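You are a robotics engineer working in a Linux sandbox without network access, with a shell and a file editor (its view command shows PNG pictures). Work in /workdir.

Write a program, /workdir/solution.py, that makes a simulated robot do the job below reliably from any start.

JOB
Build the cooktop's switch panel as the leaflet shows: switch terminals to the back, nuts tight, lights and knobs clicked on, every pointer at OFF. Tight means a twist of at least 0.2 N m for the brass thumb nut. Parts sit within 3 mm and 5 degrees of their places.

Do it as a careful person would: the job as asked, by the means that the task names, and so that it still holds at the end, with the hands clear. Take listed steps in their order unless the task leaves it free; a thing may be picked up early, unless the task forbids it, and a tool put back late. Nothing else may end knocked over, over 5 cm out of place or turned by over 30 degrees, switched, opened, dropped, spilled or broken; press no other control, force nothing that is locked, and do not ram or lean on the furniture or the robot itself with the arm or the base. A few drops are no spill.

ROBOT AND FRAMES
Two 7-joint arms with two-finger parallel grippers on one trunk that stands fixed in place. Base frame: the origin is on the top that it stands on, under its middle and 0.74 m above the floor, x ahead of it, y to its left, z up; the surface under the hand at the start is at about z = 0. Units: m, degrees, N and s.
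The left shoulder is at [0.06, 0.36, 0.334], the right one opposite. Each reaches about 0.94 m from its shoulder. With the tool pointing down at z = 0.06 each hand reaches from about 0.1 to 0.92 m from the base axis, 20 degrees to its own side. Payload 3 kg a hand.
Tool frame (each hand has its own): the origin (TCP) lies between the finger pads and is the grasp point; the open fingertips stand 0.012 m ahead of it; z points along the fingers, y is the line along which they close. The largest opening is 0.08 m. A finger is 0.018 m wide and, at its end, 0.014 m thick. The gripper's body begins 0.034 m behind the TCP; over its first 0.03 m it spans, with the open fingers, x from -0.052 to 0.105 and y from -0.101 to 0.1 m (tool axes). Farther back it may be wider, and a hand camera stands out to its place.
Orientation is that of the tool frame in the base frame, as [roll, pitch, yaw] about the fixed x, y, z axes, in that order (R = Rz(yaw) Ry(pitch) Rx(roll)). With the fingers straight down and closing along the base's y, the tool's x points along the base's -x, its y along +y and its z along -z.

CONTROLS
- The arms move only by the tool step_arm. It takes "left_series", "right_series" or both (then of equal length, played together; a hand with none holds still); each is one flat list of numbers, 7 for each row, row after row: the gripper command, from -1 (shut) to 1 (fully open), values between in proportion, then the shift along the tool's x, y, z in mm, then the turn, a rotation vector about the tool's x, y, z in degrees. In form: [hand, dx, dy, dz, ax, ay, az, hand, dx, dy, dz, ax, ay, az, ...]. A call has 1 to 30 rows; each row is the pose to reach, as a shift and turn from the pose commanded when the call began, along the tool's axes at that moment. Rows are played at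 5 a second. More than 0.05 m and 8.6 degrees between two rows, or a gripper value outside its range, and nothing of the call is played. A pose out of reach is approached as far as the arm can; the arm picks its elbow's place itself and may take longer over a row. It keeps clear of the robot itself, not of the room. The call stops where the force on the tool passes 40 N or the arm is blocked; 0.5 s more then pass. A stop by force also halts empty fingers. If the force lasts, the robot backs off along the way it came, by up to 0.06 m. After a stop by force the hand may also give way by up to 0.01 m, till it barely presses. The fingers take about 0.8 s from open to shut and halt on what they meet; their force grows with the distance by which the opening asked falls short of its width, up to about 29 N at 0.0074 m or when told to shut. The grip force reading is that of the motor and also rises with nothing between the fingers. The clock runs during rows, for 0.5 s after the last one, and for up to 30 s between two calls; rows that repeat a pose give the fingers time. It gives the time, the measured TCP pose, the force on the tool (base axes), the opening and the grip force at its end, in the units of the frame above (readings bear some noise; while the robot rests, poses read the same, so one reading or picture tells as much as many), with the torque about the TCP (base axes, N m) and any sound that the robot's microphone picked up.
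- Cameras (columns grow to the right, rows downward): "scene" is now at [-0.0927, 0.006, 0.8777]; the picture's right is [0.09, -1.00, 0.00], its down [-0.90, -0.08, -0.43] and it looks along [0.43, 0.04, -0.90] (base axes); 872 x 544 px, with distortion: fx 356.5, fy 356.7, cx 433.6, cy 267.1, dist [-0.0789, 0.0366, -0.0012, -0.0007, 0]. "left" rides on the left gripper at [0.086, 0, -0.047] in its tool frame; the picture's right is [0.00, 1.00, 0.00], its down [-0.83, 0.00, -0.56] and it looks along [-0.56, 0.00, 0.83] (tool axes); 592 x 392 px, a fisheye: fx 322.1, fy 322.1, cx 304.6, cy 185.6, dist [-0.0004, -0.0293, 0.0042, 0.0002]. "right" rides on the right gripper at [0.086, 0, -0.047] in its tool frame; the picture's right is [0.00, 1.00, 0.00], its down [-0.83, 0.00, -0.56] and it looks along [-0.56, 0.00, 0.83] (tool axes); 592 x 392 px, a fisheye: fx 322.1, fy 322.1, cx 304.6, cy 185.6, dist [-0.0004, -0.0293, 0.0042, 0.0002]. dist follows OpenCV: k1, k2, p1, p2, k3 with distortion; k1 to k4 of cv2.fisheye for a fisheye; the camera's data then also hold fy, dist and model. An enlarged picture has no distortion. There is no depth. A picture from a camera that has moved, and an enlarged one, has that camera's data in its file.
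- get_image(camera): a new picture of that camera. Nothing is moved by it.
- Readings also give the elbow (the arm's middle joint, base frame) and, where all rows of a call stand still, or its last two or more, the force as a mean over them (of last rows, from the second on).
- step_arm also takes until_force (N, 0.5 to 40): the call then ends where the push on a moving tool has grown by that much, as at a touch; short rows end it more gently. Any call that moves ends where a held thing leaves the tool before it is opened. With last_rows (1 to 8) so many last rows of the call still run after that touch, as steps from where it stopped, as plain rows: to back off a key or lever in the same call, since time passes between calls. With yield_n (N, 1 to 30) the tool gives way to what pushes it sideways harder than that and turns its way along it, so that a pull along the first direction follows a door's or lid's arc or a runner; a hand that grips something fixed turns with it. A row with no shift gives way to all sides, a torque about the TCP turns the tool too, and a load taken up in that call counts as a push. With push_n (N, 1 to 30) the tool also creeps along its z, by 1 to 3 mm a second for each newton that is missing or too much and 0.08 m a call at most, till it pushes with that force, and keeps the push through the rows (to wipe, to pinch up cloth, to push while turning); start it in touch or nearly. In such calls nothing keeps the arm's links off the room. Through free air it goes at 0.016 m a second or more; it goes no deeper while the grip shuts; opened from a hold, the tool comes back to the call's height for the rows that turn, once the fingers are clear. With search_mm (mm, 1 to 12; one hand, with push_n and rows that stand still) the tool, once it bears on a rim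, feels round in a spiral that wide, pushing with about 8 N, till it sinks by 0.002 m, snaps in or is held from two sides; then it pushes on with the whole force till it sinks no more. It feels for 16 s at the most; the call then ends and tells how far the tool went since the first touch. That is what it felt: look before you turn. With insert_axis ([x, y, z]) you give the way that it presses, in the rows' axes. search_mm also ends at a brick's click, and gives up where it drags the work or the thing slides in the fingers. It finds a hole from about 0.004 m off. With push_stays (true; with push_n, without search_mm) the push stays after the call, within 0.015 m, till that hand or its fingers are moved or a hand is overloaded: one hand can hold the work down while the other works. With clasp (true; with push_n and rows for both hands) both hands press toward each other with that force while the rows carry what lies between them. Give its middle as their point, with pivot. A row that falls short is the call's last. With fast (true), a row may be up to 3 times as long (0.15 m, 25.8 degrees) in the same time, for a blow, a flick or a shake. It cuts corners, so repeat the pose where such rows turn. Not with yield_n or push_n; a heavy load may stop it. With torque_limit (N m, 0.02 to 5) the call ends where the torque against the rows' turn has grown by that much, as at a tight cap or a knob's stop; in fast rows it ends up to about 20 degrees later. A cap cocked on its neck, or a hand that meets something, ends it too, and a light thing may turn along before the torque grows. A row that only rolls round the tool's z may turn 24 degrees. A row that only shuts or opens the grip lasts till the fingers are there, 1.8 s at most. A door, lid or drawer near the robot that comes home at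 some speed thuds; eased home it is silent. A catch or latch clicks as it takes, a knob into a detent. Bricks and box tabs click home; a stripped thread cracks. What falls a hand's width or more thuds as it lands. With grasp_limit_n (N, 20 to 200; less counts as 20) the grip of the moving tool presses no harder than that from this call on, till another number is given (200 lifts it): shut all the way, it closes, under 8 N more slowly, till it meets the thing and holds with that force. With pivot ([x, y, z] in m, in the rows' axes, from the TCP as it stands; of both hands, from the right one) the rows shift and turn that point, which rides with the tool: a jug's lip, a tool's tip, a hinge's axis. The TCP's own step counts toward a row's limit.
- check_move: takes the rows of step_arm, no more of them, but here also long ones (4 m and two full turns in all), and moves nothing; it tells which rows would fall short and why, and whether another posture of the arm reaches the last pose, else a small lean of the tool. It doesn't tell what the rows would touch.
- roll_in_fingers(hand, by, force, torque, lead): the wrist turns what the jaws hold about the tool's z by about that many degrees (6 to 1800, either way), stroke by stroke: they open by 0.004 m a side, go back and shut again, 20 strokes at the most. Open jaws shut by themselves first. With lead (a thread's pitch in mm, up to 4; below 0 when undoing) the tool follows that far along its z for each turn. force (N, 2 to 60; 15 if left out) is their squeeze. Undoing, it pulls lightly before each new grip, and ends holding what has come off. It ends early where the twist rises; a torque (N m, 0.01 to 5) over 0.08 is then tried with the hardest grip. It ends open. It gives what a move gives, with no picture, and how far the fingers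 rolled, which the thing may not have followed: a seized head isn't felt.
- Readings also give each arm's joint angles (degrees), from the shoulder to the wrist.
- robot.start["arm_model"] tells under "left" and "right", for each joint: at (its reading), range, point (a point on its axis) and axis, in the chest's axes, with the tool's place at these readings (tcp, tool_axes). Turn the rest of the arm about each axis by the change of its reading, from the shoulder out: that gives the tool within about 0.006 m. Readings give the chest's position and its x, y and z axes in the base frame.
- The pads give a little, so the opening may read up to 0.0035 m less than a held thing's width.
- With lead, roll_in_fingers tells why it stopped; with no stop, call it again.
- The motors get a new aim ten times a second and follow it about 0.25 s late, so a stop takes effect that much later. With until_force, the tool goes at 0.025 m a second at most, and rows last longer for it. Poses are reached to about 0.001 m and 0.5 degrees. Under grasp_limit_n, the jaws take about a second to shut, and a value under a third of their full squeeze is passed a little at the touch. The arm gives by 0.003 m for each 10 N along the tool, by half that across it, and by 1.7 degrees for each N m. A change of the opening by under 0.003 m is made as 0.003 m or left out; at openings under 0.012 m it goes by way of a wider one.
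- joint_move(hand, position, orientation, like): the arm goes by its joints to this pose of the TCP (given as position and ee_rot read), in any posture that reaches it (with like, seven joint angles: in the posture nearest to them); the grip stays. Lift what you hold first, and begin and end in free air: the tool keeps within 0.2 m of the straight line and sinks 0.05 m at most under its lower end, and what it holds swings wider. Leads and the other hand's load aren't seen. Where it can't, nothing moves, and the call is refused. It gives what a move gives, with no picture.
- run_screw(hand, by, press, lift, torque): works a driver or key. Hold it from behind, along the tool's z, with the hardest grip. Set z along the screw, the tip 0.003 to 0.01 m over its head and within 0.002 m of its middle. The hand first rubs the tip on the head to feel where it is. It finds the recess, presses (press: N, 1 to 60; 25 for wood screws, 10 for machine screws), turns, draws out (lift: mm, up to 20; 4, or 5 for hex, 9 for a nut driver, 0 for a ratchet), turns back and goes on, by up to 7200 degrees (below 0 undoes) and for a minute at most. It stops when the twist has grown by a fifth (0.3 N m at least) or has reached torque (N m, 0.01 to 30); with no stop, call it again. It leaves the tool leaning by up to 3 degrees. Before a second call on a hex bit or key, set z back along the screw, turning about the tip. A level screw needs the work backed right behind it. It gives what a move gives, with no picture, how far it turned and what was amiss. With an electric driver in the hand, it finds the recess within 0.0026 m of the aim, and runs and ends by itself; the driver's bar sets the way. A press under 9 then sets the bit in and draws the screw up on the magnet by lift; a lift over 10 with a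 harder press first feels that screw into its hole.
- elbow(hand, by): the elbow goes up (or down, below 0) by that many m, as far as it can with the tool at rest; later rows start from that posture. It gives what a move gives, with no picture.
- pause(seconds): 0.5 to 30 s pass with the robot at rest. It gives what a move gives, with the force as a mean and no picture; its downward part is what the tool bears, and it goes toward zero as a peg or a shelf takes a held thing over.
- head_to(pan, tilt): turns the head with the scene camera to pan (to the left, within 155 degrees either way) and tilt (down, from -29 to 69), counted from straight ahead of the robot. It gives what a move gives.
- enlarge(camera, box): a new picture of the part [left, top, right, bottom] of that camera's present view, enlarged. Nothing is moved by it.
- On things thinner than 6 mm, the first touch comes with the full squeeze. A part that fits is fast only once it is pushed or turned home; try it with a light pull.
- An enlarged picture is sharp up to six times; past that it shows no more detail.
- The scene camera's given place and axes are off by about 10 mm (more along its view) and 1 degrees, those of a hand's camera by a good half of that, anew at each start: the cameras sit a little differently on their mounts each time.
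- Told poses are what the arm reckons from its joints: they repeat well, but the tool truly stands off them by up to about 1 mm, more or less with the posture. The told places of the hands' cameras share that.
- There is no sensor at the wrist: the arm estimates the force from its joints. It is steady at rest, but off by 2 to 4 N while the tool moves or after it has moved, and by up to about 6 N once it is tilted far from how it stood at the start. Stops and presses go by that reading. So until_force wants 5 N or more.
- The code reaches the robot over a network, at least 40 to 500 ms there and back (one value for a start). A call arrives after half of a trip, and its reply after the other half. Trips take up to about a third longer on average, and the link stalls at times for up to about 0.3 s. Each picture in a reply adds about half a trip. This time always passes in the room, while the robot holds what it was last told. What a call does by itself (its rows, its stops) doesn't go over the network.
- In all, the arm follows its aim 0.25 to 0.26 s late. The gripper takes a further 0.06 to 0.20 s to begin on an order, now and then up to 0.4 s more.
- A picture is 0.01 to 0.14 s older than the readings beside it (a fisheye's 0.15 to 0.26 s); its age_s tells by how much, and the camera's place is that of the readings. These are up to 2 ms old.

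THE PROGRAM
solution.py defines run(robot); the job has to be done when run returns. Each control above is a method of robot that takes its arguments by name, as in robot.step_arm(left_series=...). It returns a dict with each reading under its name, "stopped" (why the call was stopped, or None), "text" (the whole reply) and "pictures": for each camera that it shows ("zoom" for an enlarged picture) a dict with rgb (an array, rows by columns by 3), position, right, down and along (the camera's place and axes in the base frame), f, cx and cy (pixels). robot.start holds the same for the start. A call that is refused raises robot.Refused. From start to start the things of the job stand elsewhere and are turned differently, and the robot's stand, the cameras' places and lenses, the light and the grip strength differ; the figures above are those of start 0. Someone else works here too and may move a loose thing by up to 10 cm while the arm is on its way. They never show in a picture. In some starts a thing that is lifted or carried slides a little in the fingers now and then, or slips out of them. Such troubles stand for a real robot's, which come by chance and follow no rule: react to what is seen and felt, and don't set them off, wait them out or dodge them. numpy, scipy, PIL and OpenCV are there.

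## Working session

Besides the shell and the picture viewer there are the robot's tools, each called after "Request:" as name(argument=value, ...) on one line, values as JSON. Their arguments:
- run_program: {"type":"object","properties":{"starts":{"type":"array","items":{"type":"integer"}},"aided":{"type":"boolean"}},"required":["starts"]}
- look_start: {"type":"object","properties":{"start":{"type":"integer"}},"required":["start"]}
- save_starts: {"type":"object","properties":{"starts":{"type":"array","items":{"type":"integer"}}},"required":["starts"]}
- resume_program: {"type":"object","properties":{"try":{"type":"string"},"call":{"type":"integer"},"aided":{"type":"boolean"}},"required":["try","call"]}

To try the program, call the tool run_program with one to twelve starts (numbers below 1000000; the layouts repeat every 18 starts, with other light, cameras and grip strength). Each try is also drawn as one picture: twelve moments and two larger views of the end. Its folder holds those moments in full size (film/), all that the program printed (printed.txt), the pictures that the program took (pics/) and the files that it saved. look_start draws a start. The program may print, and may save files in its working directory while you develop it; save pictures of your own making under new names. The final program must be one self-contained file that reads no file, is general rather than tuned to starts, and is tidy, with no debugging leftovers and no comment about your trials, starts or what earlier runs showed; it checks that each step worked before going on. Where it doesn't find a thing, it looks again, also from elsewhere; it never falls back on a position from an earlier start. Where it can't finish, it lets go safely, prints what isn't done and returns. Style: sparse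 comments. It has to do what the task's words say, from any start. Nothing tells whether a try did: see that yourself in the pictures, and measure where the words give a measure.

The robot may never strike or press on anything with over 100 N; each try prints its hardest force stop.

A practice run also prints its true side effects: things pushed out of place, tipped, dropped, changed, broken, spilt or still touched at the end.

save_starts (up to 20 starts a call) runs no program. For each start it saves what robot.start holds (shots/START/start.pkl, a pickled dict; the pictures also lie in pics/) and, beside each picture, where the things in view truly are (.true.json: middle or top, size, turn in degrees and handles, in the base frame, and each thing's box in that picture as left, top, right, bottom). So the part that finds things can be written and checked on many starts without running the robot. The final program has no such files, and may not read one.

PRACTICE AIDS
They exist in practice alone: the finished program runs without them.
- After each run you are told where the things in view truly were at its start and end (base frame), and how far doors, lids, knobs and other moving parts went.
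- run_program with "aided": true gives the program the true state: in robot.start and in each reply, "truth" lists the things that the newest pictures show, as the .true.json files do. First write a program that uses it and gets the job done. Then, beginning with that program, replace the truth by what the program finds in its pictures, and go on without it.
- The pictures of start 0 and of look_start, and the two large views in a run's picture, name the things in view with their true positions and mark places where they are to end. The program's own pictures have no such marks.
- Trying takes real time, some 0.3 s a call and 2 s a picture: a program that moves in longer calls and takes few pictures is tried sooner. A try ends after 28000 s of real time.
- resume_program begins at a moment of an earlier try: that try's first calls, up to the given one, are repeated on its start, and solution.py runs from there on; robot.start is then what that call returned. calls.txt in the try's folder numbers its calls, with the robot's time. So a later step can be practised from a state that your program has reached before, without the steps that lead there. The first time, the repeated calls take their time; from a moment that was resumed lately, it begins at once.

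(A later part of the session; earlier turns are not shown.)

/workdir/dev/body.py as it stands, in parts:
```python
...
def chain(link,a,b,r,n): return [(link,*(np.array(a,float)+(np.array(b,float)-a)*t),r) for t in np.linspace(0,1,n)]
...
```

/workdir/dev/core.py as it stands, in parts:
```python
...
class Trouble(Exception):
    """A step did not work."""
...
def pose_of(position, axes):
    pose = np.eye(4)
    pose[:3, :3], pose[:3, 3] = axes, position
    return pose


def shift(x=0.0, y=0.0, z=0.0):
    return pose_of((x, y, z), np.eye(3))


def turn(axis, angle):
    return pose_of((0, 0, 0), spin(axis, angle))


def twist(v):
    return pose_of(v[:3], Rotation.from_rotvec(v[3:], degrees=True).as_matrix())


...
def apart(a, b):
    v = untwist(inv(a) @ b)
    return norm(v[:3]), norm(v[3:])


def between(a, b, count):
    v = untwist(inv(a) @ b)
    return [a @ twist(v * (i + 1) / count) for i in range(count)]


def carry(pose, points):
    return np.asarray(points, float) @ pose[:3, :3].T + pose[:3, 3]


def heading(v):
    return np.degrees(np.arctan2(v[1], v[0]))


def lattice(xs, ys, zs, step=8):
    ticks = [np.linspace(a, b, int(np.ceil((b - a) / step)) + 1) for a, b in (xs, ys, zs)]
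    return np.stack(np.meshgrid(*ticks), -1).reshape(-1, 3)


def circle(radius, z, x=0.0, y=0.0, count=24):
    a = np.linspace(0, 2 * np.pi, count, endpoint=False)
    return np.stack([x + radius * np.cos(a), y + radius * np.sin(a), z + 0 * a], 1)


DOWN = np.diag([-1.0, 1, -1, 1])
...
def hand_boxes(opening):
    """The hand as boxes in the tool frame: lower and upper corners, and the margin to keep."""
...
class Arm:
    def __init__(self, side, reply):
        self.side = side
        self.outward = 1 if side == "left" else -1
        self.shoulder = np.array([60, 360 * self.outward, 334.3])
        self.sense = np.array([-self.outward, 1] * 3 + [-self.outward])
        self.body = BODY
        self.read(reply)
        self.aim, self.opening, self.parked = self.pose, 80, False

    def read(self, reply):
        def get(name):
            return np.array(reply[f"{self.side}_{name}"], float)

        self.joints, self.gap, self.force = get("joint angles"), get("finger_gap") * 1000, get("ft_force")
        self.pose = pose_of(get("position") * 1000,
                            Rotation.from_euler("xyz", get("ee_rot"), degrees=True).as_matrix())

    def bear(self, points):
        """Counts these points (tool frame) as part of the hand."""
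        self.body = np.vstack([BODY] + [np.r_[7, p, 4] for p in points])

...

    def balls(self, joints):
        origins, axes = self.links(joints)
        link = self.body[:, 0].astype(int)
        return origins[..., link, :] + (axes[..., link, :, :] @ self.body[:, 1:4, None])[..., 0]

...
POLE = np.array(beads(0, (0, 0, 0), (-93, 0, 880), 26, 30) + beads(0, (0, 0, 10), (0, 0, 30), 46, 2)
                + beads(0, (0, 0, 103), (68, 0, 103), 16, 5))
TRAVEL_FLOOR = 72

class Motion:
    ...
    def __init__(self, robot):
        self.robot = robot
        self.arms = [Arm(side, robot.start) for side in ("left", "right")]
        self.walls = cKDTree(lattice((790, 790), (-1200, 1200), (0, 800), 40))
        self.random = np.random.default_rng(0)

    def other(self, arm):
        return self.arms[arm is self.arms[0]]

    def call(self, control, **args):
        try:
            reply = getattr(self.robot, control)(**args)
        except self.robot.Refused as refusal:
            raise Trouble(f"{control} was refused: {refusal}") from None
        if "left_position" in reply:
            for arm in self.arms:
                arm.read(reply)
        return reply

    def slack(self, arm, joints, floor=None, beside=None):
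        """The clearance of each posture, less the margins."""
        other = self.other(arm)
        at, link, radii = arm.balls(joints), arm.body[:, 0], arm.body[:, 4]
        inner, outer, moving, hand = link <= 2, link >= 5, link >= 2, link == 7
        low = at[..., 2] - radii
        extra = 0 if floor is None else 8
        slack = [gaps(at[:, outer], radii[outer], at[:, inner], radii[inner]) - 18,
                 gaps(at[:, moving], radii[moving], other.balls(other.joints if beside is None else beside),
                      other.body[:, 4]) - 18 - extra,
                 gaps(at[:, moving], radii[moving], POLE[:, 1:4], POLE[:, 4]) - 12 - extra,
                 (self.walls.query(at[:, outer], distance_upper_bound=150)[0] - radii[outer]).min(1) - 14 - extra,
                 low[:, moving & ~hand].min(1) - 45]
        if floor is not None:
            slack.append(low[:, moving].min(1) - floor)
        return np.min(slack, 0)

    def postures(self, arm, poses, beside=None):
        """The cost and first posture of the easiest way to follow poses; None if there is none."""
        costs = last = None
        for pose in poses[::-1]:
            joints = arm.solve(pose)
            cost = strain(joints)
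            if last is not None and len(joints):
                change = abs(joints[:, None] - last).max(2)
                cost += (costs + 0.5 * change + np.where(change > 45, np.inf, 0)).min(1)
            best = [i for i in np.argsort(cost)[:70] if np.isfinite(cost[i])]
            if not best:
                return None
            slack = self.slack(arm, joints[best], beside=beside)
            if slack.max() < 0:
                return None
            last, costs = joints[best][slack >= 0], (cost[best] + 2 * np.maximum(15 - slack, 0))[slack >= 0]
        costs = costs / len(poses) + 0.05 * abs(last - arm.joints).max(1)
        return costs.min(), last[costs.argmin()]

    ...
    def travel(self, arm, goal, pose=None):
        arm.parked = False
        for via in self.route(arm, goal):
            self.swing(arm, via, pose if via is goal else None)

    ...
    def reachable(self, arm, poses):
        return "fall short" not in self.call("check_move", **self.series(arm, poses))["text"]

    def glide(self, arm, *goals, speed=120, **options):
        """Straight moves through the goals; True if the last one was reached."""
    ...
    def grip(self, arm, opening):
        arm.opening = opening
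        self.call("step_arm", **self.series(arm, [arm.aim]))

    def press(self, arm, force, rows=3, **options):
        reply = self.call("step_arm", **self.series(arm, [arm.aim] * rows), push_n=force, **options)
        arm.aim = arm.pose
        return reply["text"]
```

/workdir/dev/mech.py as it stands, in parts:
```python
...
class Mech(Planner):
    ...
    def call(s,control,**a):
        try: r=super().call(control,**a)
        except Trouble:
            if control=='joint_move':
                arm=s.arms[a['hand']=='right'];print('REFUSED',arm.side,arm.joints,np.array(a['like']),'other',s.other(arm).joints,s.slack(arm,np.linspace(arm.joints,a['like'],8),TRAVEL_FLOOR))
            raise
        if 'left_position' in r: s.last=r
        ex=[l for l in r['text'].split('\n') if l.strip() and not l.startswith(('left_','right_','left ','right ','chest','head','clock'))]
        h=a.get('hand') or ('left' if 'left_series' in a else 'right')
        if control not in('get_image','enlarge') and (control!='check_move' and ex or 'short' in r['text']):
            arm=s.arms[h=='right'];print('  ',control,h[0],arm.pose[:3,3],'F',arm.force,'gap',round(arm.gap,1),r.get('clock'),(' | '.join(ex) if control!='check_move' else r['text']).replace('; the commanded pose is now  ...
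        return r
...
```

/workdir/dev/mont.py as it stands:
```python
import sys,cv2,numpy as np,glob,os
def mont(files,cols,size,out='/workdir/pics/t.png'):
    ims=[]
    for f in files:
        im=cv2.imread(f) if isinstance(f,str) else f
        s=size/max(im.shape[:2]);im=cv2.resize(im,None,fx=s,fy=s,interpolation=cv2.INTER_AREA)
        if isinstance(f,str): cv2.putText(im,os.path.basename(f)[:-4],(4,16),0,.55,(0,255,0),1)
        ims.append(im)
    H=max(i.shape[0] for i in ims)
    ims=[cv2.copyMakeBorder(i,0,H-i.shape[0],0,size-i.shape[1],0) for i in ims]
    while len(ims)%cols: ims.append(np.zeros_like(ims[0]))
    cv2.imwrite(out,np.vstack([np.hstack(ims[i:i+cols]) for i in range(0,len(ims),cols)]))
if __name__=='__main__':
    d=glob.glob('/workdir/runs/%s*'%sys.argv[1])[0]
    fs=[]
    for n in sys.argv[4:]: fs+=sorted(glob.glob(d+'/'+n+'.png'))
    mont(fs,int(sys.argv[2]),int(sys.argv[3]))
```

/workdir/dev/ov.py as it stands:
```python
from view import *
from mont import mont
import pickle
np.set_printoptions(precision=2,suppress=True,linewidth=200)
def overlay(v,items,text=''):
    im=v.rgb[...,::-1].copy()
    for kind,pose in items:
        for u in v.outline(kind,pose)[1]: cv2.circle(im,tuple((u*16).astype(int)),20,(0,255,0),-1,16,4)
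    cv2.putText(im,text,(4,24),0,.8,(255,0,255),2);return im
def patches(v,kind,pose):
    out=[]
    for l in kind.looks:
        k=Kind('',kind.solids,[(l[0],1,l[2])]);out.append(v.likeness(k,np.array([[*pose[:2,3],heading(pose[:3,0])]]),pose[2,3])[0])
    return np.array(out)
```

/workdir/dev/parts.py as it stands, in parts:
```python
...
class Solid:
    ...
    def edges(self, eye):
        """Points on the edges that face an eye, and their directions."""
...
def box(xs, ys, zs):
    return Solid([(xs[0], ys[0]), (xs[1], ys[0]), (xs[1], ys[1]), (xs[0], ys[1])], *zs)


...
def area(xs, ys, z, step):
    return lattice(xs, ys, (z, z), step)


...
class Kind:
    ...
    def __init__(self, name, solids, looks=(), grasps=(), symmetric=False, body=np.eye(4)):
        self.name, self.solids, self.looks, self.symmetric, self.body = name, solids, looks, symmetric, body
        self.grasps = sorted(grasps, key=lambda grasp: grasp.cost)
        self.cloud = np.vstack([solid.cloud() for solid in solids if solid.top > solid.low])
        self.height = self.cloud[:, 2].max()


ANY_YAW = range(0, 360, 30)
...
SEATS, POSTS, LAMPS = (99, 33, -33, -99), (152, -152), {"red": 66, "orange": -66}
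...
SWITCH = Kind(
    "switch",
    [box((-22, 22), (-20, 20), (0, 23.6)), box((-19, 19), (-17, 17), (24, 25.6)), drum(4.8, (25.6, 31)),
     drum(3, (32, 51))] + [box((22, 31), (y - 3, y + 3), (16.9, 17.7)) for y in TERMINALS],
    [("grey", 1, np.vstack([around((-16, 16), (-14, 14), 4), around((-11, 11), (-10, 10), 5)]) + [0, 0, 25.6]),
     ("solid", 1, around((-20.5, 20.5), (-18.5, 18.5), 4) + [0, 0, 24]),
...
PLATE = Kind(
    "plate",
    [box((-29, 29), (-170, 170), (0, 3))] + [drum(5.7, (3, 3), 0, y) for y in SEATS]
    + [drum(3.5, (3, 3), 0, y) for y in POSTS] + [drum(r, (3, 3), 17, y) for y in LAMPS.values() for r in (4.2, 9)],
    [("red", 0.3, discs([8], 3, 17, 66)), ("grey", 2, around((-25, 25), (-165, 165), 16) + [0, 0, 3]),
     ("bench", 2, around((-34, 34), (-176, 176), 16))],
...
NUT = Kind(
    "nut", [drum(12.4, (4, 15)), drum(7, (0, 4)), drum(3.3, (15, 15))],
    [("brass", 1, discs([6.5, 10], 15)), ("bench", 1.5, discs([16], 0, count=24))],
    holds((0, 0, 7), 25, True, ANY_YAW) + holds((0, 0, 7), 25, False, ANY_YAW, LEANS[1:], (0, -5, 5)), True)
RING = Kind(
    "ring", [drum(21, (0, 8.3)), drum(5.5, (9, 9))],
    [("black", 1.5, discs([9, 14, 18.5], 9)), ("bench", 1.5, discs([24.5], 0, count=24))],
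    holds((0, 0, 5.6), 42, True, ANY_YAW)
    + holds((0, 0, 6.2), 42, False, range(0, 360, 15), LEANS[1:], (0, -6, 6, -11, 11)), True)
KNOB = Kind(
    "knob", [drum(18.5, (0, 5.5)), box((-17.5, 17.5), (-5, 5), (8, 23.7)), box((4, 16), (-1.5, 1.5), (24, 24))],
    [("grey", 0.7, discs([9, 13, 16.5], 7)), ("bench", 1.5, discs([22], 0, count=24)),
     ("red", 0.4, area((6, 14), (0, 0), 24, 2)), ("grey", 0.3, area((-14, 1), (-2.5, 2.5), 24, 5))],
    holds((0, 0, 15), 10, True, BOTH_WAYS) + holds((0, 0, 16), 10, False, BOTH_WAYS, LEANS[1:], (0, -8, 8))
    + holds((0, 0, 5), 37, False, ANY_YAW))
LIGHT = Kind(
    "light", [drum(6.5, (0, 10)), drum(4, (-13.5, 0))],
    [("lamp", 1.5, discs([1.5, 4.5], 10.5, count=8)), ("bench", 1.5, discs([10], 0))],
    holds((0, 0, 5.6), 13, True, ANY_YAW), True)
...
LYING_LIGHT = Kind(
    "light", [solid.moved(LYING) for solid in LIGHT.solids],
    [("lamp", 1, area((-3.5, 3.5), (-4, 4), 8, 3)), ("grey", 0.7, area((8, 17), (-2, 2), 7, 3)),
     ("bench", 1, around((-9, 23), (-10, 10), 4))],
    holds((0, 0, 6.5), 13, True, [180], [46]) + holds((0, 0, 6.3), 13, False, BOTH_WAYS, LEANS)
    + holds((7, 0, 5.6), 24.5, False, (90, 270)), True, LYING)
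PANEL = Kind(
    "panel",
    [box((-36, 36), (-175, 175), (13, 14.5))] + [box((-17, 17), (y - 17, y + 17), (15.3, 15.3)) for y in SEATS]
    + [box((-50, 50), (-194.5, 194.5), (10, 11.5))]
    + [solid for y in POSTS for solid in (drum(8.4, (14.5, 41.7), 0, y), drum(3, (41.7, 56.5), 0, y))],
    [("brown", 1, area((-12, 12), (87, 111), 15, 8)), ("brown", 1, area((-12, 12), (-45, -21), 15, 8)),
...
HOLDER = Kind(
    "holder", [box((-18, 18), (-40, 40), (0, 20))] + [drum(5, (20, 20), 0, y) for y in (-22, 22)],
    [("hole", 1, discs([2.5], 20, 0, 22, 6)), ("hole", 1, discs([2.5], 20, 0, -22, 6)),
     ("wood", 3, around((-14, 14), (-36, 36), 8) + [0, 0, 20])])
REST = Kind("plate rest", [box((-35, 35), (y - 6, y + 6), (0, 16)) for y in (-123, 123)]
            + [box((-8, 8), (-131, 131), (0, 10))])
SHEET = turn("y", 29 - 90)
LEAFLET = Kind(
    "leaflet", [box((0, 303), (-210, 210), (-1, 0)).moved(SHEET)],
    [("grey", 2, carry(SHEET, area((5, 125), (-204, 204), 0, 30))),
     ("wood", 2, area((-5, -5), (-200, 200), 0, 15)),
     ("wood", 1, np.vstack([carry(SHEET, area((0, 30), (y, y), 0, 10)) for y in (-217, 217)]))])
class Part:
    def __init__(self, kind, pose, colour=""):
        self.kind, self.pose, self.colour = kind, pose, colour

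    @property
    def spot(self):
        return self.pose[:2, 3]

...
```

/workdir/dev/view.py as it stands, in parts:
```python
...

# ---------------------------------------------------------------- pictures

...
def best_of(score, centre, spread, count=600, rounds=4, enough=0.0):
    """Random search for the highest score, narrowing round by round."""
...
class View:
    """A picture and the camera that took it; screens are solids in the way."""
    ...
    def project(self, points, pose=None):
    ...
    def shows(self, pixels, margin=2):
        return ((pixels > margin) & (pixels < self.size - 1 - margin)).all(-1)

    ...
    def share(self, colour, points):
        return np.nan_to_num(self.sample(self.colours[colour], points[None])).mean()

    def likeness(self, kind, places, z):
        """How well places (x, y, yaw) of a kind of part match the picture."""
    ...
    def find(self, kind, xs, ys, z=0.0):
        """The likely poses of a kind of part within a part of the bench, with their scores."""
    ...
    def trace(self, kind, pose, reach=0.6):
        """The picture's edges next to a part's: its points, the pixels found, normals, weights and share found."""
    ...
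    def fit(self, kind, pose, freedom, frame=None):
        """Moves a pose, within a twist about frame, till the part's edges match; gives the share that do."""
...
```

View /workdir/pics/t.png

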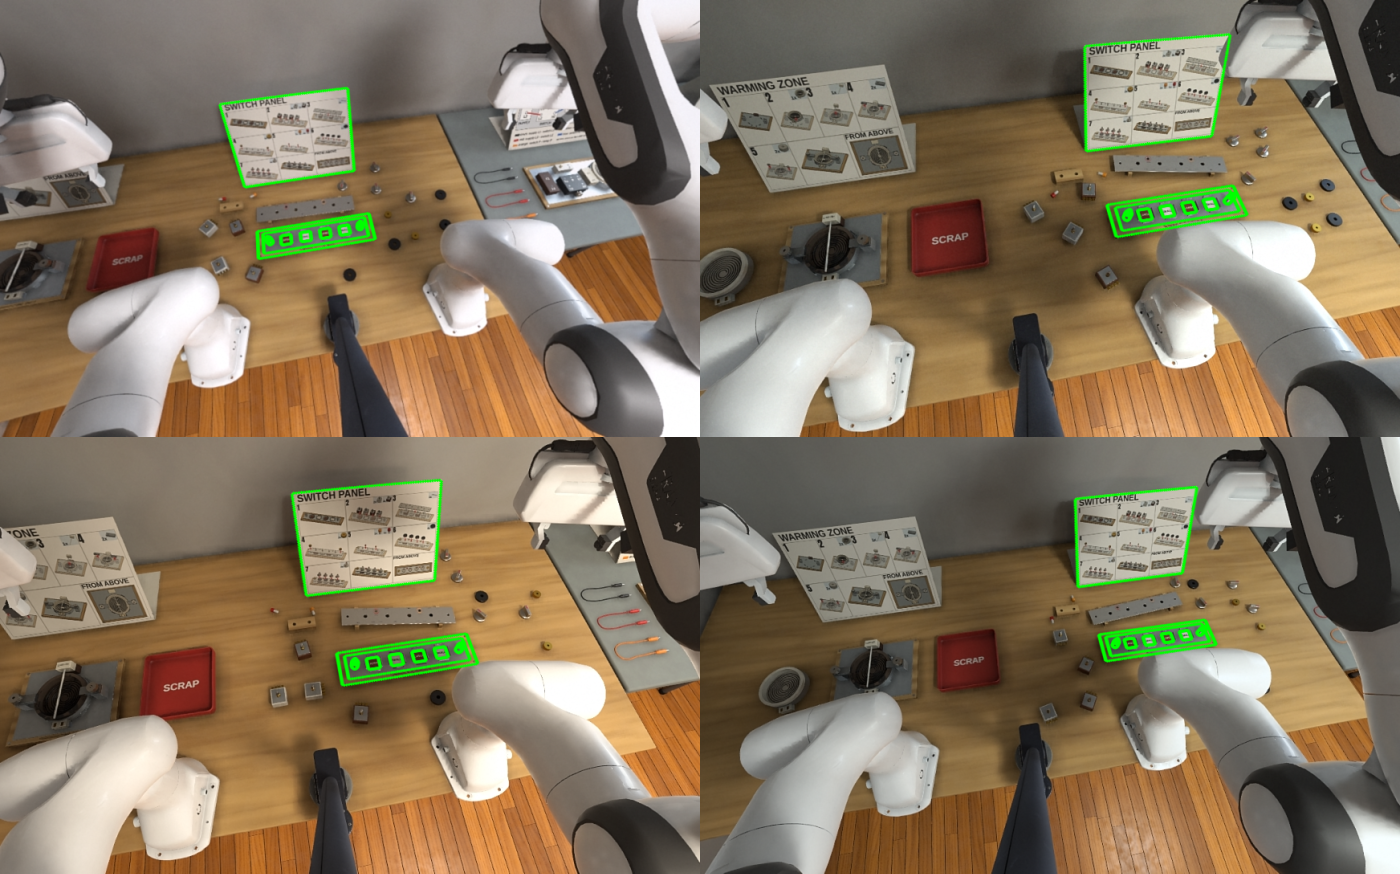

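```bash
cd /workdir
python3 - <<'E'
s=open('dev/core.py').read()
s=s.replace("TRAVEL_FLOOR = 72","TRAVEL_FLOOR = 82")
s=s.replace("self.walls = cKDTree(lattice((790, 790), (-1200, 1200), (0, 800), 40))","self.walls = cKDTree([[np.inf] * 3] if False else [[0, 0, -1000]])".replace("[[np.inf] * 3] if False else ",""))
s=s.replace('''    def slack(self, arm, joints, floor=None, beside=None):
        """The clearance of each posture, less the margins."""''','''    def slack(self, arm, joints, floor=None, beside=None, reaching=False):
        """The clearance of each posture, less the margins; a reaching hand is checked elsewhere."""''')
s=s.replace('''        low = at[..., 2] - radii
''','''        low, exposed = at[..., 2] - radii, moving & ~(hand & reaching)
''')
s=s.replace("(self.walls.query(at[:, outer], distance_upper_bound=150)[0] - radii[outer]).min(1) - 14 - extra","(self.walls.query(at[:, exposed], distance_upper_bound=130)[0] - radii[exposed]).min(1) - 14 - extra")
s=s.replace("slack = self.slack(arm, joints[best], beside=beside)","slack = self.slack(arm, joints[best], beside=beside, reaching=pose is not poses[0])")
s=s.replace('''        self.aim, self.opening, self.parked = self.pose, 80, False
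''','''        self.aim, self.opening, self.parked = self.pose, 80, False
        self.load = None
''')
s=s.replace('''        self.random = np.random.default_rng(0)

    def other''','''        self.random = np.random.default_rng(0)
        self.snapped = False

    def other''')
s=s.replace('''            for arm in self.arms:
                arm.read(reply)
        return reply''','''            for arm in self.arms:
                arm.read(reply)
        self.snapped |= "snap" in reply["text"].partition("heard:")[2]
        return reply''')
s=s.replace('''    def balls(self, joints):''','''    def lowest(self, pose):
        hand = self.body[self.body[:, 0] == 7]
        return (carry(pose, hand[:, 1:4])[:, 2] - hand[:, 4]).min()

    def balls(self, joints):''')
s=s.replace('''        self.load = None
''','')
open('dev/core.py','w').write(s)
E
cat > dev/plan.py <<'E'
from parts import *


# ---------------------------------------------------------------- planning

PARKED = np.array([-75.0, -12, 0, 108, 0, 72, 0])
STOWED = np.array([-10.0, -62, 0, 132, 0, 120, 0])

# In the panel's frame: the work area, the wall and the neighbouring work places, the scrap tray.
WORK_X, WORK_Y = (-340, 440), (-600, 480)
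ROOM = np.vstack([lattice((495, 495), (-1500, 1500), (0, 900), 30)]
                 + [lattice(xs, ys, zs, 30) for ys in ((680, 1500), (-1500, -680))
                    for xs, zs in (((-300, 230), (40, 40)), ((230, 230), (0, 320)), ((230, 495), (320, 320)))])
TRAY = area((-80, 190), (485, 620), 32, 10)


class Way:
    """How an arm gets down to a pose: the posture to hover in, and the poses from there on."""

    def __init__(self, arm, cost, joints, poses):
        self.arm, self.cost, self.joints, self.poses = arm, cost, joints, poses


def cheapest(ways):
    return min((way for way in ways if way), key=lambda way: way.cost, default=None)


class Planner(Motion):
    def __init__(self, robot):
        super().__init__(robot)
        self.parts = []
        self.clutter = np.zeros((0, 3))
        self.barred = []

    def furnish(self, panel, leaflet):
        sheet = leaflet @ SHEET
        self.walls = cKDTree(np.vstack([carry(panel, ROOM), carry(sheet, area((0, 303), (-210, 210), 0, 15))]))
        self.clutter = np.vstack([carry(panel, TRAY), carry(sheet, area((-4, 220), (-216, 216), 6, 8))])

    def cloud(self, without=None):
        return np.vstack([self.clutter] + [carry(p.pose, p.kind.cloud) for p in self.parts if p is not without])

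    def parking(self, arm, spot):
        """A rest posture, with the shoulder's housing turned aside from work nearby."""
        towards = spot[:2] - arm.shoulder[:2]
        if norm(towards) > 260:
            return arm.joints if arm.parked else PARKED
        first = np.clip(-arm.outward * heading(towards), -60, 75)
        if arm.parked and abs(arm.joints[0] - first) < 25:
            return arm.joints
        return np.r_[first, -12, PARKED[0] - first, PARKED[3:]]

    def enter(self, way):
        """Takes an arm to the start of its way; a way that fails is not offered again."""
        other = self.other(way.arm)
        rest = self.parking(other, way.poses[-1][:3, 3])
        try:
            if rest is not other.joints:
                if self.slack(other, rest[None])[0] < 0:
                    self.travel(way.arm, PARKED)
                self.travel(other, rest)
                other.parked = True
            self.travel(way.arm, way.joints, way.poses[0])
            if len(way.poses) > 1 and not self.reachable(way.arm, way.poses[1:]):
                raise Trouble(f"the {way.arm.side} arm would fall short")
        except Trouble:
            self.barred.append(way)
            raise

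    def way_along(self, arm, poses, cost=0):
        if any(way.arm is arm and max(apart(way.poses[0], poses[0])) < 6 for way in self.barred):
            return None
        found = self.postures(arm, poses, self.parking(self.other(arm), poses[-1][:3, 3]))
        return found and Way(arm, found[0] + cost + 20 * arm.parked, found[1], poses)

    @staticmethod
    def hand_clear(poses, opening, cloud):
        low, high, margin = hand_boxes(opening)
        corners = np.array([c for pair in zip(low, high) for c in itertools.product(*zip(*pair))])
        if carry(poses[-1], corners)[:, 2].min() < 0.7:
            return False
        cloud = cloud[norm(cloud[:, :2] - poses[-1][:2, 3], axis=1) < 220]
        for a, b in zip(poses[::-1], poses[-2::-1]):
            for pose in [a] + between(a, b, 4)[:-1]:
                points = carry(inv(pose), cloud)
                points = points[(abs(points - [26, 0, -44]) < [84, 107, 60]).all(1)][:, None]
                if (norm(np.maximum(np.maximum(low - points, points - high), 0), axis=2) < margin).any():
                    return False
        return True

    def way_to(self, arm, tool, opening, cloud, rise=30):
        """From above, or slanting in where the robot's own body is in the way."""
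        if norm(tool[:3, 3] - arm.shoulder) > 960:
            return None
        lift = max(TRAVEL_FLOOR + 8 - arm.lowest(tool), rise + 10)
        outward = min((tool[:2, 3] - c for c in [a.shoulder[:2] for a in self.arms] + [np.zeros(2)]), key=norm)
        options = [(0, rise, 0)]
        if norm(outward) < 260:
            options += [(70, rise, 15)] + [(90, 12, 30)] * (tool[2, 3] < 32)
        for away, near, penalty in options:
            poses = [shift(*(outward / norm(outward) * away), lift) @ tool, shift(z=near) @ tool, tool]
            way = self.hand_clear(poses, opening, cloud) and self.way_along(arm, poses, penalty)
            if way:
                return way
        return None
E
cat > dev/sight.py <<'E'
from view import *


# ----------------------------------------------------------------- looking

NEEDED = {"brown switch": 2, "white switch": 2, "plate": 1, "nut": 2, "red light": 1, "orange light": 1,
          "ring": 4, "knob": 4, "holder": 1}
LOOSE = [(SWITCH, 0), (PLATE, 16), (PLATE, 0), (NUT, 0), (RING, 0), (KNOB, 0), (LYING_LIGHT, 0), (HOLDER, 0)]
HOLES = [shift(0, y, 20) for y in (-22, 22)]


def leeway(kind, length, angle):
    """A twist within the plane that a part rests on."""
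    round_ = kind.symmetric and kind is not LYING_LIGHT
    return length, length, 0, 0, 0, 0 if round_ else min(angle, 100 * length / np.ptp(kind.cloud[:, 1]))


def overlap(a, b):
    return any((abs(carry(inv(p.pose), q.pose[:3, 3])[:2] - p.kind.middle) < p.kind.half + 5).all()
               for p, q in ((a, b), (b, a))) and {a.kind, b.kind} not in ({HOLDER, LIGHT}, {PLATE, REST})


def recognise(view, kind, pose):
    """The part that a likely pose shows, fitted to its edges."""
    pose, support = view.fit(kind, pose, leeway(kind, 3, 10))
    place = np.array([[*pose[:2, 3], heading(pose[:3, 0]) + yaw] for yaw in (0, 90, 180, 270)])
    scores = view.likeness(kind, place, pose[2, 3])
    if kind is SWITCH:
        fits = [view.fit(kind, pose @ turn("z", yaw), leeway(kind, 1.5, 3)) for yaw in (0, 90, 180, 270)]
        best = np.argmax(scores * [share for _, share in fits])
        (pose, support), scores = fits[best], scores[best:]
    if not leeway(kind, 1, 1)[5]:
        pose = shift(*pose[:3, 3])
    part = Part(kind, pose, score=np.sqrt(scores[0]) * support)
    if kind is SWITCH:
        part.colour = "brown" if view.share("brown", carry(pose, kind.looks[1][2])) > 0.3 else "white"
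    elif kind in (LIGHT, LYING_LIGHT):
        part.colour = "red" if view.share("red", carry(pose, kind.looks[0][2])) > 0.5 else "orange"
    return part


class Sight(Planner):
    """Keeps track of where the parts are."""

    def __init__(self, robot):
        super().__init__(robot)
        self.lenses, self.mounts, self.panels = {}, {}, {}
        self.errors = {camera: np.zeros(6) for camera in ("scene", "left", "right")}
        self.panel = self.leaflet = None

    def picture(self, camera):
        self.lenses[camera] = view = View(self.call("get_image", camera=camera)["pictures"][camera])
        view.pose = view.told @ twist(self.errors[camera])
        return view

    def look(self, arm, point, radii, screens=()):
        """An enlarged picture of a box around a point, from an arm's camera or else the head's."""
        camera = arm.side if arm else "scene"
        lens = self.lenses.get(camera) or self.picture(camera)
        if arm:
            lens.told = arm.pose @ self.mounts.setdefault(camera, inv(arm.pose) @ lens.told)
            screens = [*screens] + [box(*zip(low, high)).moved(arm.pose)
                                    for low, high, _ in zip(*hand_boxes(arm.gap))][:6]
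        corners = point + np.multiply(radii, list(itertools.product((-1, 0, 1), repeat=3)))
        pixels = np.clip(lens.project(corners, lens.told @ twist(self.errors[camera])), 0, lens.size)
        if np.ptp(pixels, axis=0).min() < 20:
            raise Trouble("what is to be looked at is out of view")
        frame = np.r_[pixels.min(0), pixels.max(0)].astype(int).tolist()
        view = View(self.call("enlarge", camera=camera, box=frame)["pictures"]["zoom"], screens)
        view.pose = view.told @ twist(self.errors[camera])
        return view

    def blocked(self, eye, points, postures):
        """Which points the robot's own body hides from an eye."""
        balls = np.vstack([POLE[:8, 1:]] + [np.c_[arm.balls(joints), arm.body[:, 4]][arm.body[:, 0] < 7]
                                           for arm, joints in zip(self.arms, postures)])
        ways, to_balls = points - eye, balls[:, :3] - eye
        along = np.clip(ways @ to_balls.T / (ways ** 2).sum(1)[:, None], 0, 1)
        return (norm(along[..., None] * ways[:, None] - to_balls, axis=2) < balls[:, 3] + 8).any(1)

    def vantage(self, arms, point, distance, yaws=range(0, 360, 45)):
        """The easiest way to point a hand at a point from a distance."""
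        for leans in ((10,), (-10, 30), (45,)):
            ways = []
            for arm, yaw, lean in itertools.product(arms, yaws, leans):
                tool = shift(*point) @ turn("z", yaw) @ DOWN @ turn("y", lean) @ shift(z=-distance)
                way = arm.lowest(tool) > TRAVEL_FLOOR and self.way_along(arm, [tool])
                if way:
                    postures = [way.joints if a is arm else self.parking(a, tool[:3, 3]) for a in self.arms]
                    if not self.blocked(carry(tool, (86, 0, -47)), np.array([point]), postures)[0]:
                        way.cost += 0.15 * abs(way.joints - arm.joints).max()
                        ways.append(way)
            if ways:
                return cheapest(ways)
        return None

    def correct(self, camera, sightings, pose, doubt):
        """Fits a camera's place on its mount, and the pose of what it saw, to traced edges."""
        def misfit(v):
            moved = pose @ shift(*v[6:8]) @ turn("z", v[8])
            return np.concatenate([v / doubt] + [view.misfit(traced, moved, view.told @ twist(v[:6]))
                                                 * 8 / np.sqrt(len(traced[0])) for view, traced in sightings])

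        v = least_squares(misfit, np.r_[self.errors[camera], 0, 0, 0]).x
        self.errors[camera] = v[:6]
        return pose @ shift(*v[6:8]) @ turn("z", v[8])

    def calibrate(self, arm, part):
        """Finds how the hand's camera sits by looking at a part from several sides; gives the part's pose."""
        pose, sightings = part.pose, []
        radii = np.r_[part.kind.half + 25, 20]
        for yaw in sorted(range(0, 360, 45), key=lambda yaw: (yaw + 45) % 360):
            count = len(sightings)
            aside = (0, 1, -1)[count % 3] * 0.3 * part.kind.half[1]
            way = self.vantage([arm], carry(pose, (0, aside, 15)), (110, 190)[count % 2] if count else 270, [yaw])
            try:
                if not way:
                    continue
                self.enter(way)
                view = self.look(arm, pose[:3, 3], np.minimum(radii, 110) if count else radii + 45)
            except Trouble:
                continue
            seen = pose
            if not count:
                hits = view.find(part.kind, *((c - 210, c + 210) for c in pose[:2, 3]), pose[2, 3])
                seen = next((hit for score, hit in hits if score > 0.1 and apart(hit, pose)[0] < 90), pose)
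            seen, _ = view.fit(part.kind, seen, np.add(leeway(part.kind, 9, 6), (0, 0, 9, 0, 0, 0)))
            seen, support = view.fit(part.kind, seen, (1.5, 1.5, 1.5, 1, 1, 1))
            if support > 0.45:
                sightings.append((view, view.trace(part.kind, seen)))
                if not count:
                    pose = shift(*seen[:2, 3], pose[2, 3]) @ turn("z", heading(seen[:3, 0]))
                pose = self.correct(arm.side, sightings, pose, [6, 6, 6, 0.6, 0.6, 0.6, 99, 99, 99])
        return pose if len(sightings) > 2 else None

    def prepare(self, arm, part=None):
        """Calibrates an arm's camera before its first use: on the panel if it gets there, else on a part."""
        if arm.side in self.panels:
            return
        seen = self.calibrate(arm, self.panel)
        if seen is None and (part is None or self.calibrate(arm, part) is None):
            raise Trouble(f"the {arm.side} camera could not be calibrated")
        self.panels[arm.side] = self.panel.pose if seen is None else seen

    def stow(self):
        for arm in sorted(self.arms, key=lambda arm: arm.parked):
            self.travel(arm, STOWED)

    def find_panel(self):
        self.stow()
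        for pan, tilt in ((-10, 62), (-35, 60), (20, 64), (-10, 50)):
            self.call("head_to", pan=pan, tilt=tilt)
            hits = self.picture("scene").find(PANEL, (0, 700), (-1000, 1000))
            if hits and hits[0][0] > 0.06:
                view = self.look(None, hits[0][1][:3, 3], (130, 230, 20))
                pose, support = view.fit(PANEL, hits[0][1], leeway(PANEL, 5, 2))
                if support > 0.4:
                    self.panel = Part(PANEL, pose, fixed=True)
                    self.parts.append(self.panel)
                    return view.trace(PANEL, pose), view
        raise Trouble("the panel was not found")

    def find_leaflet(self, view):
        view.pose = view.told @ twist(self.errors["scene"])
        guess = np.r_[carry(self.panel.pose, (260, 0, 0))[:2], heading(self.panel.pose[:3, 0])]
        (x, y, yaw), _ = best_of(lambda places: view.likeness(LEAFLET, places, 0), guess, (130, 190, 20), 6000, 5)
        self.leaflet = view.fit(LEAFLET, shift(x, y) @ turn("z", yaw), leeway(LEAFLET, 8, 2))[0]
        self.furnish(self.panel.pose, self.leaflet)

    def orient(self):
        """Finds the panel, and by it how the head's camera sits."""
        traced, view = self.find_panel()
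        self.find_leaflet(self.lenses["scene"])
        tiles = self.tiles()
        arms = sorted(self.arms, key=lambda arm: abs(norm(self.panel.spot - arm.shoulder[:2]) - 480))
        self.prepare(arms[0])
        self.panel.pose = self.panels[arms[0].side]
        self.correct("scene", [(view, traced)], self.panel.pose, [10, 10, 12, 1, 1, 0.6, 0.2, 0.2, 0.05])
        self.find_leaflet(self.lenses["scene"])
        return self.survey(tiles)

    def tiles(self):
        centres = carry(self.panel.pose, [(x, y, 0) for y in (0, 330, -400) for x in (190, -130)])
        return [(self.look(None, centre, (225, 230, 10)), centre) for centre in centres]

    def survey(self, tiles):
        """Notes what the head's pictures show; gives the spots of the bench that they leave unseen."""
        for view, centre in tiles:
            view.pose = view.told @ twist(self.errors["scene"])
            self.note(view, centre, 260)
        spots = self.spots()
        hidden = [self.blocked(view.pose[:3, 3], spots + step, [STOWED] * 2) for step in circle(25, 0, count=4)]
        return spots[np.any(hidden, 0)]

    def spots(self):
        spots = carry(self.panel.pose, area(WORK_X, WORK_Y, 0, 30))
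        return spots[np.min([norm(spots[:, :2] - arm.shoulder[:2], axis=1) for arm in self.arms], 0) > 105]

    def on_bench(self, part):
        x, y, _ = carry(inv(self.panel.pose), part.pose[:3, 3])
        depth, side, _ = carry(inv(self.leaflet), part.pose[:3, 3])
        return (WORK_X[0] - 60 < x < WORK_X[1] + 50 and WORK_Y[0] < y < WORK_Y[1] + 80
                and (depth < 0 or abs(side) > 210))

    def note(self, view, centre, radius):
        """Updates the list of parts from a picture; gives those that it shows."""
        xs, ys = ((c - radius, c + radius) for c in centre[:2])
        hits = [(kind, Part(kind, pose)) for kind, z in LOOSE for score, pose in view.find(kind, xs, ys, z)
                if score > 0.2]
        seen = [recognise(view, kind, hit.pose) for kind, hit in hits
                if self.on_bench(hit) and not any(p.fixed and overlap(p, hit) for p in self.parts)]
        for holder in [p for p in seen + self.parts if p.kind is HOLDER and p.score > 0.35]:
            for hole in (holder.pose @ hole for hole in HOLES):
                if view.share("lamp", carry(hole, LIGHT.looks[0][2])) > 0.4:
                    seen.append(recognise(view, LIGHT, hole))
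        shown = []
        for part in sorted(seen, key=lambda part: -part.score):
            if part.score < 0.35 or any(overlap(part, other) for other in shown):
                continue
            rivals = [other for other in self.parts if overlap(part, other)]
            same = next((other for other in rivals if other.kind is part.kind), None)
            if same and (view.screens or part.score > same.score):
                same.pose, same.colour, same.score = part.pose, part.colour, part.score
            elif not same and all(part.score > other.score for other in rivals):
                self.parts = [other for other in self.parts if other not in rivals] + [part]
                same = part
            shown += [same] if same else []
        return shown

    def count(self, name):
        return sum(part.name == name for part in self.parts)

    def sweep(self, spots, enough, views):
        """Looks at spots of the bench with the hands' cameras till enough is found."""
        for _ in range(views):
            if enough() or not len(spots):
                break
            near = norm(spots[:, None] - spots, axis=2) < 130
            point = spots[near.sum(1).argmax()]
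            done = norm(spots - point, axis=1) < 45
            arms = [arm for arm in self.arms if arm.side in self.panels]
            yaws = self.random.uniform(0, 45) + np.arange(0, 360, 45)
            way = self.vantage(arms, point, 240, yaws) or self.vantage(self.arms, point, 240, yaws)
            try:
                if way:
                    self.enter(way)
                    view = self.look(way.arm, point, (150, 150, 10))
                    self.note(view, point, 220)
                    around_ = [spots + step for step in circle(25, 10, count=4)]
                    done |= (norm(spots - point, axis=1) < 190) & np.all(
                        [view.shows(view.project(s)) & ~view.hidden(s)
                         & ~self.blocked(view.pose[:3, 3], s, [arm.joints for arm in self.arms]) for s in around_], 0)
            except Trouble as trouble:
                print(f"A look failed: {trouble}.")
            spots = spots[~done]

    def search(self, name, last_seen):
        """Looks for a part: where it was last seen, then from the head, then all over from the hands."""
        def found():
            return any(part.name == name and not part.fixed for part in self.parts)

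        spots = self.spots()
        if last_seen is not None:
            self.sweep(spots[norm(spots[:, :2] - last_seen, axis=1) < 140], found, 3)
        if not found():
            self.stow()
            self.sweep(self.survey(self.tiles()), found, 8)
            self.sweep(spots, found, 25)
        return found()
E
python3 - <<'E'
s=open('/workdir/dev/parts.py').read()
s=s.replace('''        self.height = self.cloud[:, 2].max()
''','''        low, high = self.cloud.min(0), self.cloud.max(0)
        self.middle, self.half, self.height = (low + high)[:2] / 2, (high - low)[:2] / 2, high[2]
''')
s=s.replace('''    def __init__(self, kind, pose, colour=""):
        self.kind, self.pose, self.colour = kind, pose, colour
''','''    def __init__(self, kind, pose, colour="", score=1.0, fixed=False):
        self.kind, self.pose, self.colour, self.score, self.fixed = kind, pose, colour, score, fixed
''')
open('/workdir/dev/parts.py','w').write(s)
E
cat > dev/job.py <<'E'
from sight import *


# ---------------------------------------------------------------- assembly

class Step:
    """A part's seat in the panel's frame.

    Heights over the seat: rise, where the part is still clear; stop, where the hand lets go, within slack.
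    """

    def __init__(self, name, kind, seat, rise, stop, slack):
        self.name, self.kind, self.seat = name, kind, shift(*seat)
        self.rise, self.stop, self.slack = rise, stop, slack

    def __str__(self):
        return f"the {self.name} at {self.seat[1, 3]:+.0f} mm"


STEPS = ([Step(f"{colour} switch", SWITCH, (0, y, 14.5), 14, 0, 2) for colour, y in zip(["brown", "white"] * 2, SEATS)]
         + [Step("plate", PLATE, (0, 0, 41.7), 29, 0, 1.5)]
         + [Step("nut", NUT, (0, y, 44.7), 17, 6, 2.5) for y in POSTS]
         + [Step(f"{colour} light", LIGHT, (17, y, 44.7), 18, 8.5, 2) for colour, y in LAMPS.items()]
         + [Step("ring", RING, (0, y, 44.7), 26, 0, 1.3) for y in SEATS]
         + [Step("knob", KNOB, (0, y, 54), 17, 1.3, 3) for y in SEATS])
TORQUE = 0.4


class Load:
    """A part in a hand; held is its pose in the tool's frame."""

    def __init__(self, arm, part, grasp):
        self.arm, self.part, self.grasp, self.held = arm, part, grasp, inv(grasp.pose)
        self.gap = self.staging = None
        self.failures = 0

    def __enter__(self):
        self.before = self.arm.body
        self.arm.bear(carry(self.held, self.part.kind.cloud[::5]))

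    def __exit__(self, *_):
        self.arm.body = self.before


class Job(Sight):
    def __init__(self, robot):
        super().__init__(robot)
        self.load = self.last_seen = None

    # Choosing

    def way_to_seat(self, load, step, cloud):
        seat = self.panels.get(load.arm.side, self.panel.pose) @ step.seat @ shift(z=step.stop)
        ways = []
        with load:
            for yaw in range(0, 360, 15 if load.part.kind is LYING_LIGHT else 30) if step.kind.symmetric else [0]:
                tool = seat @ turn("z", yaw) @ inv(load.held @ load.part.kind.body)
                ways.append(self.way_to(load.arm, tool, load.grasp.width + 7, cloud, step.rise - step.stop))
        return cheapest(ways)

    def pickups(self, part, fitting, bound=lambda: np.inf):
        cloud = self.cloud(part)
        for grasp in part.kind.grasps:
            for arm in self.arms if grasp.fits >= fitting and grasp.cost < bound() else ():
                way = self.way_to(arm, part.pose @ grasp.pose, grasp.opening, cloud)
                if way:
                    way.cost += grasp.cost
                    yield Load(arm, part, grasp), way

    def direct(self, parts, step):
        """The easiest way to take one of the parts straight to its seat: cost, load and way to it."""
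        best, seats = (np.inf, None, None), {}
        for part in parts:
            for load, way in self.pickups(part, True, lambda: best[0]):
                if way.cost < best[0]:
                    key = (load.arm, part.kind, None if part.kind.symmetric else load.grasp)
                    if key not in seats:
                        seats[key] = self.way_to_seat(load, step, self.cloud(part))
                    if seats[key] and way.cost + seats[key].cost < best[0]:
                        best = (way.cost + seats[key].cost, load, way)
        return best

    def free_places(self, part):
        """Poses for a part on the open bench, the handiest first."""
        spots = carry(self.panel.pose, area((-200, 200), (-500, 400), 0, 50))
        room = cKDTree(self.cloud(part)[:, :2]).query(spots[:, :2])[0] - norm(part.kind.half)
        reach = np.array([norm(spots[:, :2] - arm.shoulder[:2], axis=1) for arm in self.arms])
        cost = (0.2 * norm(spots[:, :2] - part.spot, axis=1) + 0.2 * norm(spots[:, :2] - self.panel.spot, axis=1)
                + abs(reach - 470).min(0) + 2 * np.maximum(100 - room, 0))
        usable = (room > 30) & (reach.min(0) > 220) & (norm(spots, axis=1) > 200)
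        yaws = range(0, 360, 45) if leeway(part.kind, 1, 1)[5] else [0]
        return [[shift(*spots[i]) @ turn("z", yaw) for yaw in yaws] for i in np.argsort(cost) if usable[i]]

    def way_to_bench(self, load, pose):
        with load:
            return self.way_to(load.arm, pose @ inv(load.held), load.grasp.width + 7, self.cloud(load.part))

    def indirect(self, parts, step):
        """As direct, but by way of a free place on the bench where the part can be grasped anew."""
        best = (np.inf, None, None)
        for part in parts:
            pickups = []
            for load, way in self.pickups(part, False, lambda: min([w.cost for _, w in pickups] + [200]) + 25):
                pickups.append((load, way))
            pickups = sorted(pickups, key=lambda pickup: pickup[1].cost)[:6]
            start, tried = part.pose, 0
            for poses in self.free_places(part)[:25] if pickups else ():
                for pose in poses:
                    part.pose = pose
                    onward = self.direct([part], step)[0]
                    part.pose = start
                    for load, way in pickups:
                        down = way.cost + onward < best[0] and self.way_to_bench(load, pose)
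                        if down and way.cost + onward + down.cost < best[0]:
                            best, load.staging = (way.cost + onward + down.cost, load, way), pose
                tried += best[1] is not None
                if tried > 1:
                    return best
        return best

    # Handling

    def pick(self, load, way):
        arm, part, grasp = load.arm, load.part, load.grasp
        self.prepare(arm, part)
        self.enter(way)
        if arm.opening < 80:
            self.grip(arm, 80)
        name, expected = part.name, part.pose
        radius = 130 if part.kind is PLATE else 80
        if part not in self.note(self.look(arm, expected[:3, 3], (radius, radius, 15)), part.spot, radius + 40):
            self.parts, self.last_seen = [p for p in self.parts if p is not part], part.spot
            raise Trouble(f"the {name} is not where it was")
        poses = [shift(*(part.pose - expected)[:3, 3]) @ pose for pose in way.poses]
        poses = [pose_of(pose[:3, 3] + (part.pose @ grasp.pose - poses[-1])[:3, 3], (part.pose @ grasp.pose)[:3, :3])
                 for pose in poses]
        if (part.name != name or max(apart(expected, part.pose)) > 15
                or not self.hand_clear(poses, grasp.opening, self.cloud(part)) or not self.reachable(arm, poses[1:])):
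            self.barred.append(way)
            raise Trouble(f"the {name} lies otherwise than thought")
        self.grip(arm, grasp.opening)
        self.retreat = poses[1::-1]
        if not (self.glide(arm, poses[1]) and self.glide(arm, poses[2], speed=25, until_force=10)):
            self.barred.append(way)
            raise Trouble(f"the hand did not get down to the {name}")
        self.grip(arm, 0)
        if abs(arm.gap + 1 - grasp.width) > 2.5:
            self.grip(arm, grasp.opening)
            raise Trouble(f"the fingers missed the {name}")
        load.held[[0, 2], 3] = (inv(arm.pose) @ part.pose)[[0, 2], 3]
        self.load, load.gap = load, arm.gap
        self.parts.remove(part)
        if part.kind is PLATE and part.pose[2, 3] > 8:
            self.parts.append(Part(REST, shift(z=-16) @ part.pose, fixed=True))
        load.__enter__()
        self.glide(arm, *poses[1::-1], speed=80)
        self.feel()

    def feel(self):
        load = self.load
        if abs(load.arm.gap - load.gap) > 3:
            raise Trouble(f"the {load.part.name} slipped out of the fingers")

    def check_load(self):
        """Measures how the part now sits between the fingers."""
        self.feel()
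        load, arm = self.load, self.load.arm
        kind, pose = load.part.kind, arm.pose @ load.held
        radius = min(norm(kind.half) + 10, 110)
        view = self.look(arm, carry(pose, (*kind.middle, kind.height / 2)), (radius, radius, min(radius, 30)))
        pads = arm.pose @ shift(z=8.4)
        still, before = view.fit(kind, pose, (0.6, 0.6, 0.6, 0.5, 0.5, 0.5), pads)
        slid, after = view.fit(kind, pose, (6, 0.6, 6, 0.5, 10, 1), pads)
        self.report(locals())

    def report(self, a): pass

    def release(self, part):
        """Opens the hand and draws it back; the part stays as given."""
        arm = self.load.arm
        self.grip(arm, self.load.grasp.width + 8)
        arm.bear([])
        self.load = None
        self.parts.append(part)
        self.withdraw(arm)

    def withdraw(self, arm):
        """Back the way the hand came, up to where it can travel."""
        if self.retreat:
            self.glide(arm, shift(z=max(self.retreat[0][2, 3] - arm.aim[2, 3], 0)) @ arm.aim, self.retreat[1], speed=100)
        self.retreat = None

    def set_down(self):
        load = self.load
        places = itertools.chain([] if load.staging is None else [load.staging], *self.free_places(load.part))
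        pose, way = next(((p, w) for p in places for w in [self.way_to_bench(load, p)] if w), (None, None))
        if not way:
            raise Trouble(f"there is no room to put the {load.part.name} down")
        self.enter(way)
        self.feel()
        self.retreat = way.poses[1::-1]
        self.glide(load.arm, way.poses[1])
        self.glide(load.arm, shift(z=-0.5) @ way.poses[2], speed=20, until_force=5)
        self.feel()
        load.part.pose = pose
        self.release(load.part)

    def lower(self, step, tool):
        """Feeds the part in, feeling for the seat if it stops short."""
        arm = self.load.arm
        if not self.glide(arm, shift(z=step.rise - step.stop) @ tool, speed=60):
            raise Trouble(f"the hand did not get over the seat of {step}")
        self.glide(arm, shift(z=-1.5 * (step.kind is not LIGHT)) @ tool, speed=12, until_force=6)
        for _ in range(2):
            self.feel()
            if arm.pose[2, 3] - tool[2, 3] > step.slack:
                self.press(arm, 8, search_mm=4, insert_axis=(-arm.aim[2, :3]).tolist())
                if step.kind is SWITCH and arm.pose[2, 3] - tool[2, 3] < step.slack:
                    self.glide(arm, shift(z=arm.pose[2, 3] - tool[2, 3] + 0.5) @ tool, speed=10, until_force=8)
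        if arm.pose[2, 3] - tool[2, 3] > step.slack:
            raise Trouble(f"{step} did not go in")

    def tighten(self, step, tool):
        arm = self.load.arm
        for _ in range(6):
            reply = self.call("roll_in_fingers", hand=arm.side, by=1800, lead=1, torque=TORQUE)
            arm.aim, arm.opening = arm.pose, arm.gap
            if reply["stopped"]:
                break
        if "torque asked for" not in str(reply["stopped"]):
            raise Trouble(f"{step} did not get tight: {reply['stopped']}")

    def push_home(self, arm):
        self.press(arm, 30, rows=10)
        if not self.snapped:
            self.glide(arm, shift(z=-4) @ arm.aim, speed=5, until_force=8)
            self.glide(arm, shift(z=-12) @ arm.aim, speed=5, until_force=34)

    def press_light(self, part, step):
        cloud = self.cloud(part)
        way = cheapest(self.way_to(arm, self.panels[arm.side] @ step.seat @ turn("z", yaw) @ shift(z=22.5) @ DOWN, 0, cloud, 16)
                       for arm in self.arms if arm.side in self.panels for yaw in ANY_YAW)
        if not way:
            raise Trouble(f"no hand gets to {step}")
        self.enter(way)
        self.grip(way.arm, 0)
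        self.retreat = way.poses[1::-1]
        self.glide(way.arm, way.poses[1])
        self.glide(way.arm, way.poses[2], speed=15, until_force=5)
        self.push_home(way.arm)
        self.withdraw(way.arm)
        return way.arm

    def mount(self, step):
        load, arm = self.load, self.load.arm
        way = self.way_to_seat(load, step, self.cloud())
        load.failures += 1
        if not way:
            raise Trouble(f"the {arm.side} arm does not get to the seat of {step}")
        self.enter(way)
        aimed = way.poses[-1] @ load.held
        self.check_load()
        tool = aimed @ inv(load.held)
        self.retreat, self.snapped = way.poses[1::-1], False
        self.lower(step, tool)
        if step.kind is NUT:
            self.tighten(step, tool)
        if step.kind is KNOB:
            self.push_home(arm)
        part = Part(step.kind, self.panel.pose @ step.seat, load.part.colour, fixed=True)
        self.release(part)
        if step.kind is LIGHT:
            arm = self.press_light(part, step)
        if step.kind in (LIGHT, KNOB) and not self.snapped:
            print("NO SNAP")
        self.confirm(arm, part, step)

    def confirm(self, arm, part, step):
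        seat = self.panels[arm.side] @ step.seat
        self.grip(arm, 80)
        radius = min(norm(part.kind.half) + 12, 130)
        screens = [s for p in self.parts if p is not part and p.fixed and p.kind is not PANEL for s in p.solids]
        view = self.look(arm, carry(seat, (0, 0, part.kind.height / 2)), (radius, radius, 20))
        view.screens += [s for s in screens if s.top > s.low and s.cloud()[:, 2].max() > seat[2, 3] + 5]
        pose, support = view.fit(part.kind, seat, leeway(part.kind, 2.5, 5))
        self.report(locals())

    def recover(self):
        """Gets the hand clear after a mishap, and puts down a part that will not go in."""
        load = self.load
        arm = load.arm if load else min(self.arms, key=lambda arm: arm.pose[2, 3])
        if load and abs(arm.gap - load.gap) > 3:
            self.load, self.last_seen = None, arm.pose[:2, 3]
            arm.bear([])
        self.withdraw(arm)
        if self.load and load.failures > 1:
            self.set_down()

    def take(self, step):
        parts = [part for part in self.parts if part.name == step.name and not part.fixed]
        if not parts:
            if not self.search(step.name, self.last_seen):
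                raise LookupError(f"no {step.name} was found")
            return
        _, load, way = self.direct(parts, step)
        if not load:
            _, load, way = self.indirect(parts, step)
        if not load:
            self.barred = []
            raise Trouble(f"no way was found to take a {step.name}")
        self.pick(load, way)

    def do(self, step):
        for _ in range(20):
            try:
                if not self.load:
                    self.take(step)
                elif self.load.staging is not None:
                    self.set_down()
                else:
                    return self.mount(step)
            except Trouble as trouble:
                print(f"Trying again: {trouble}.")
                self.recover()
        raise LookupError(f"{step} could not be fitted")

    def begin(self):
        self.retreat = None
        unseen = self.orient()
        self.sweep(unseen, lambda: all(self.count(name) >= count for name, count in NEEDED.items()), 8)
E
```

```text
(no output)
```

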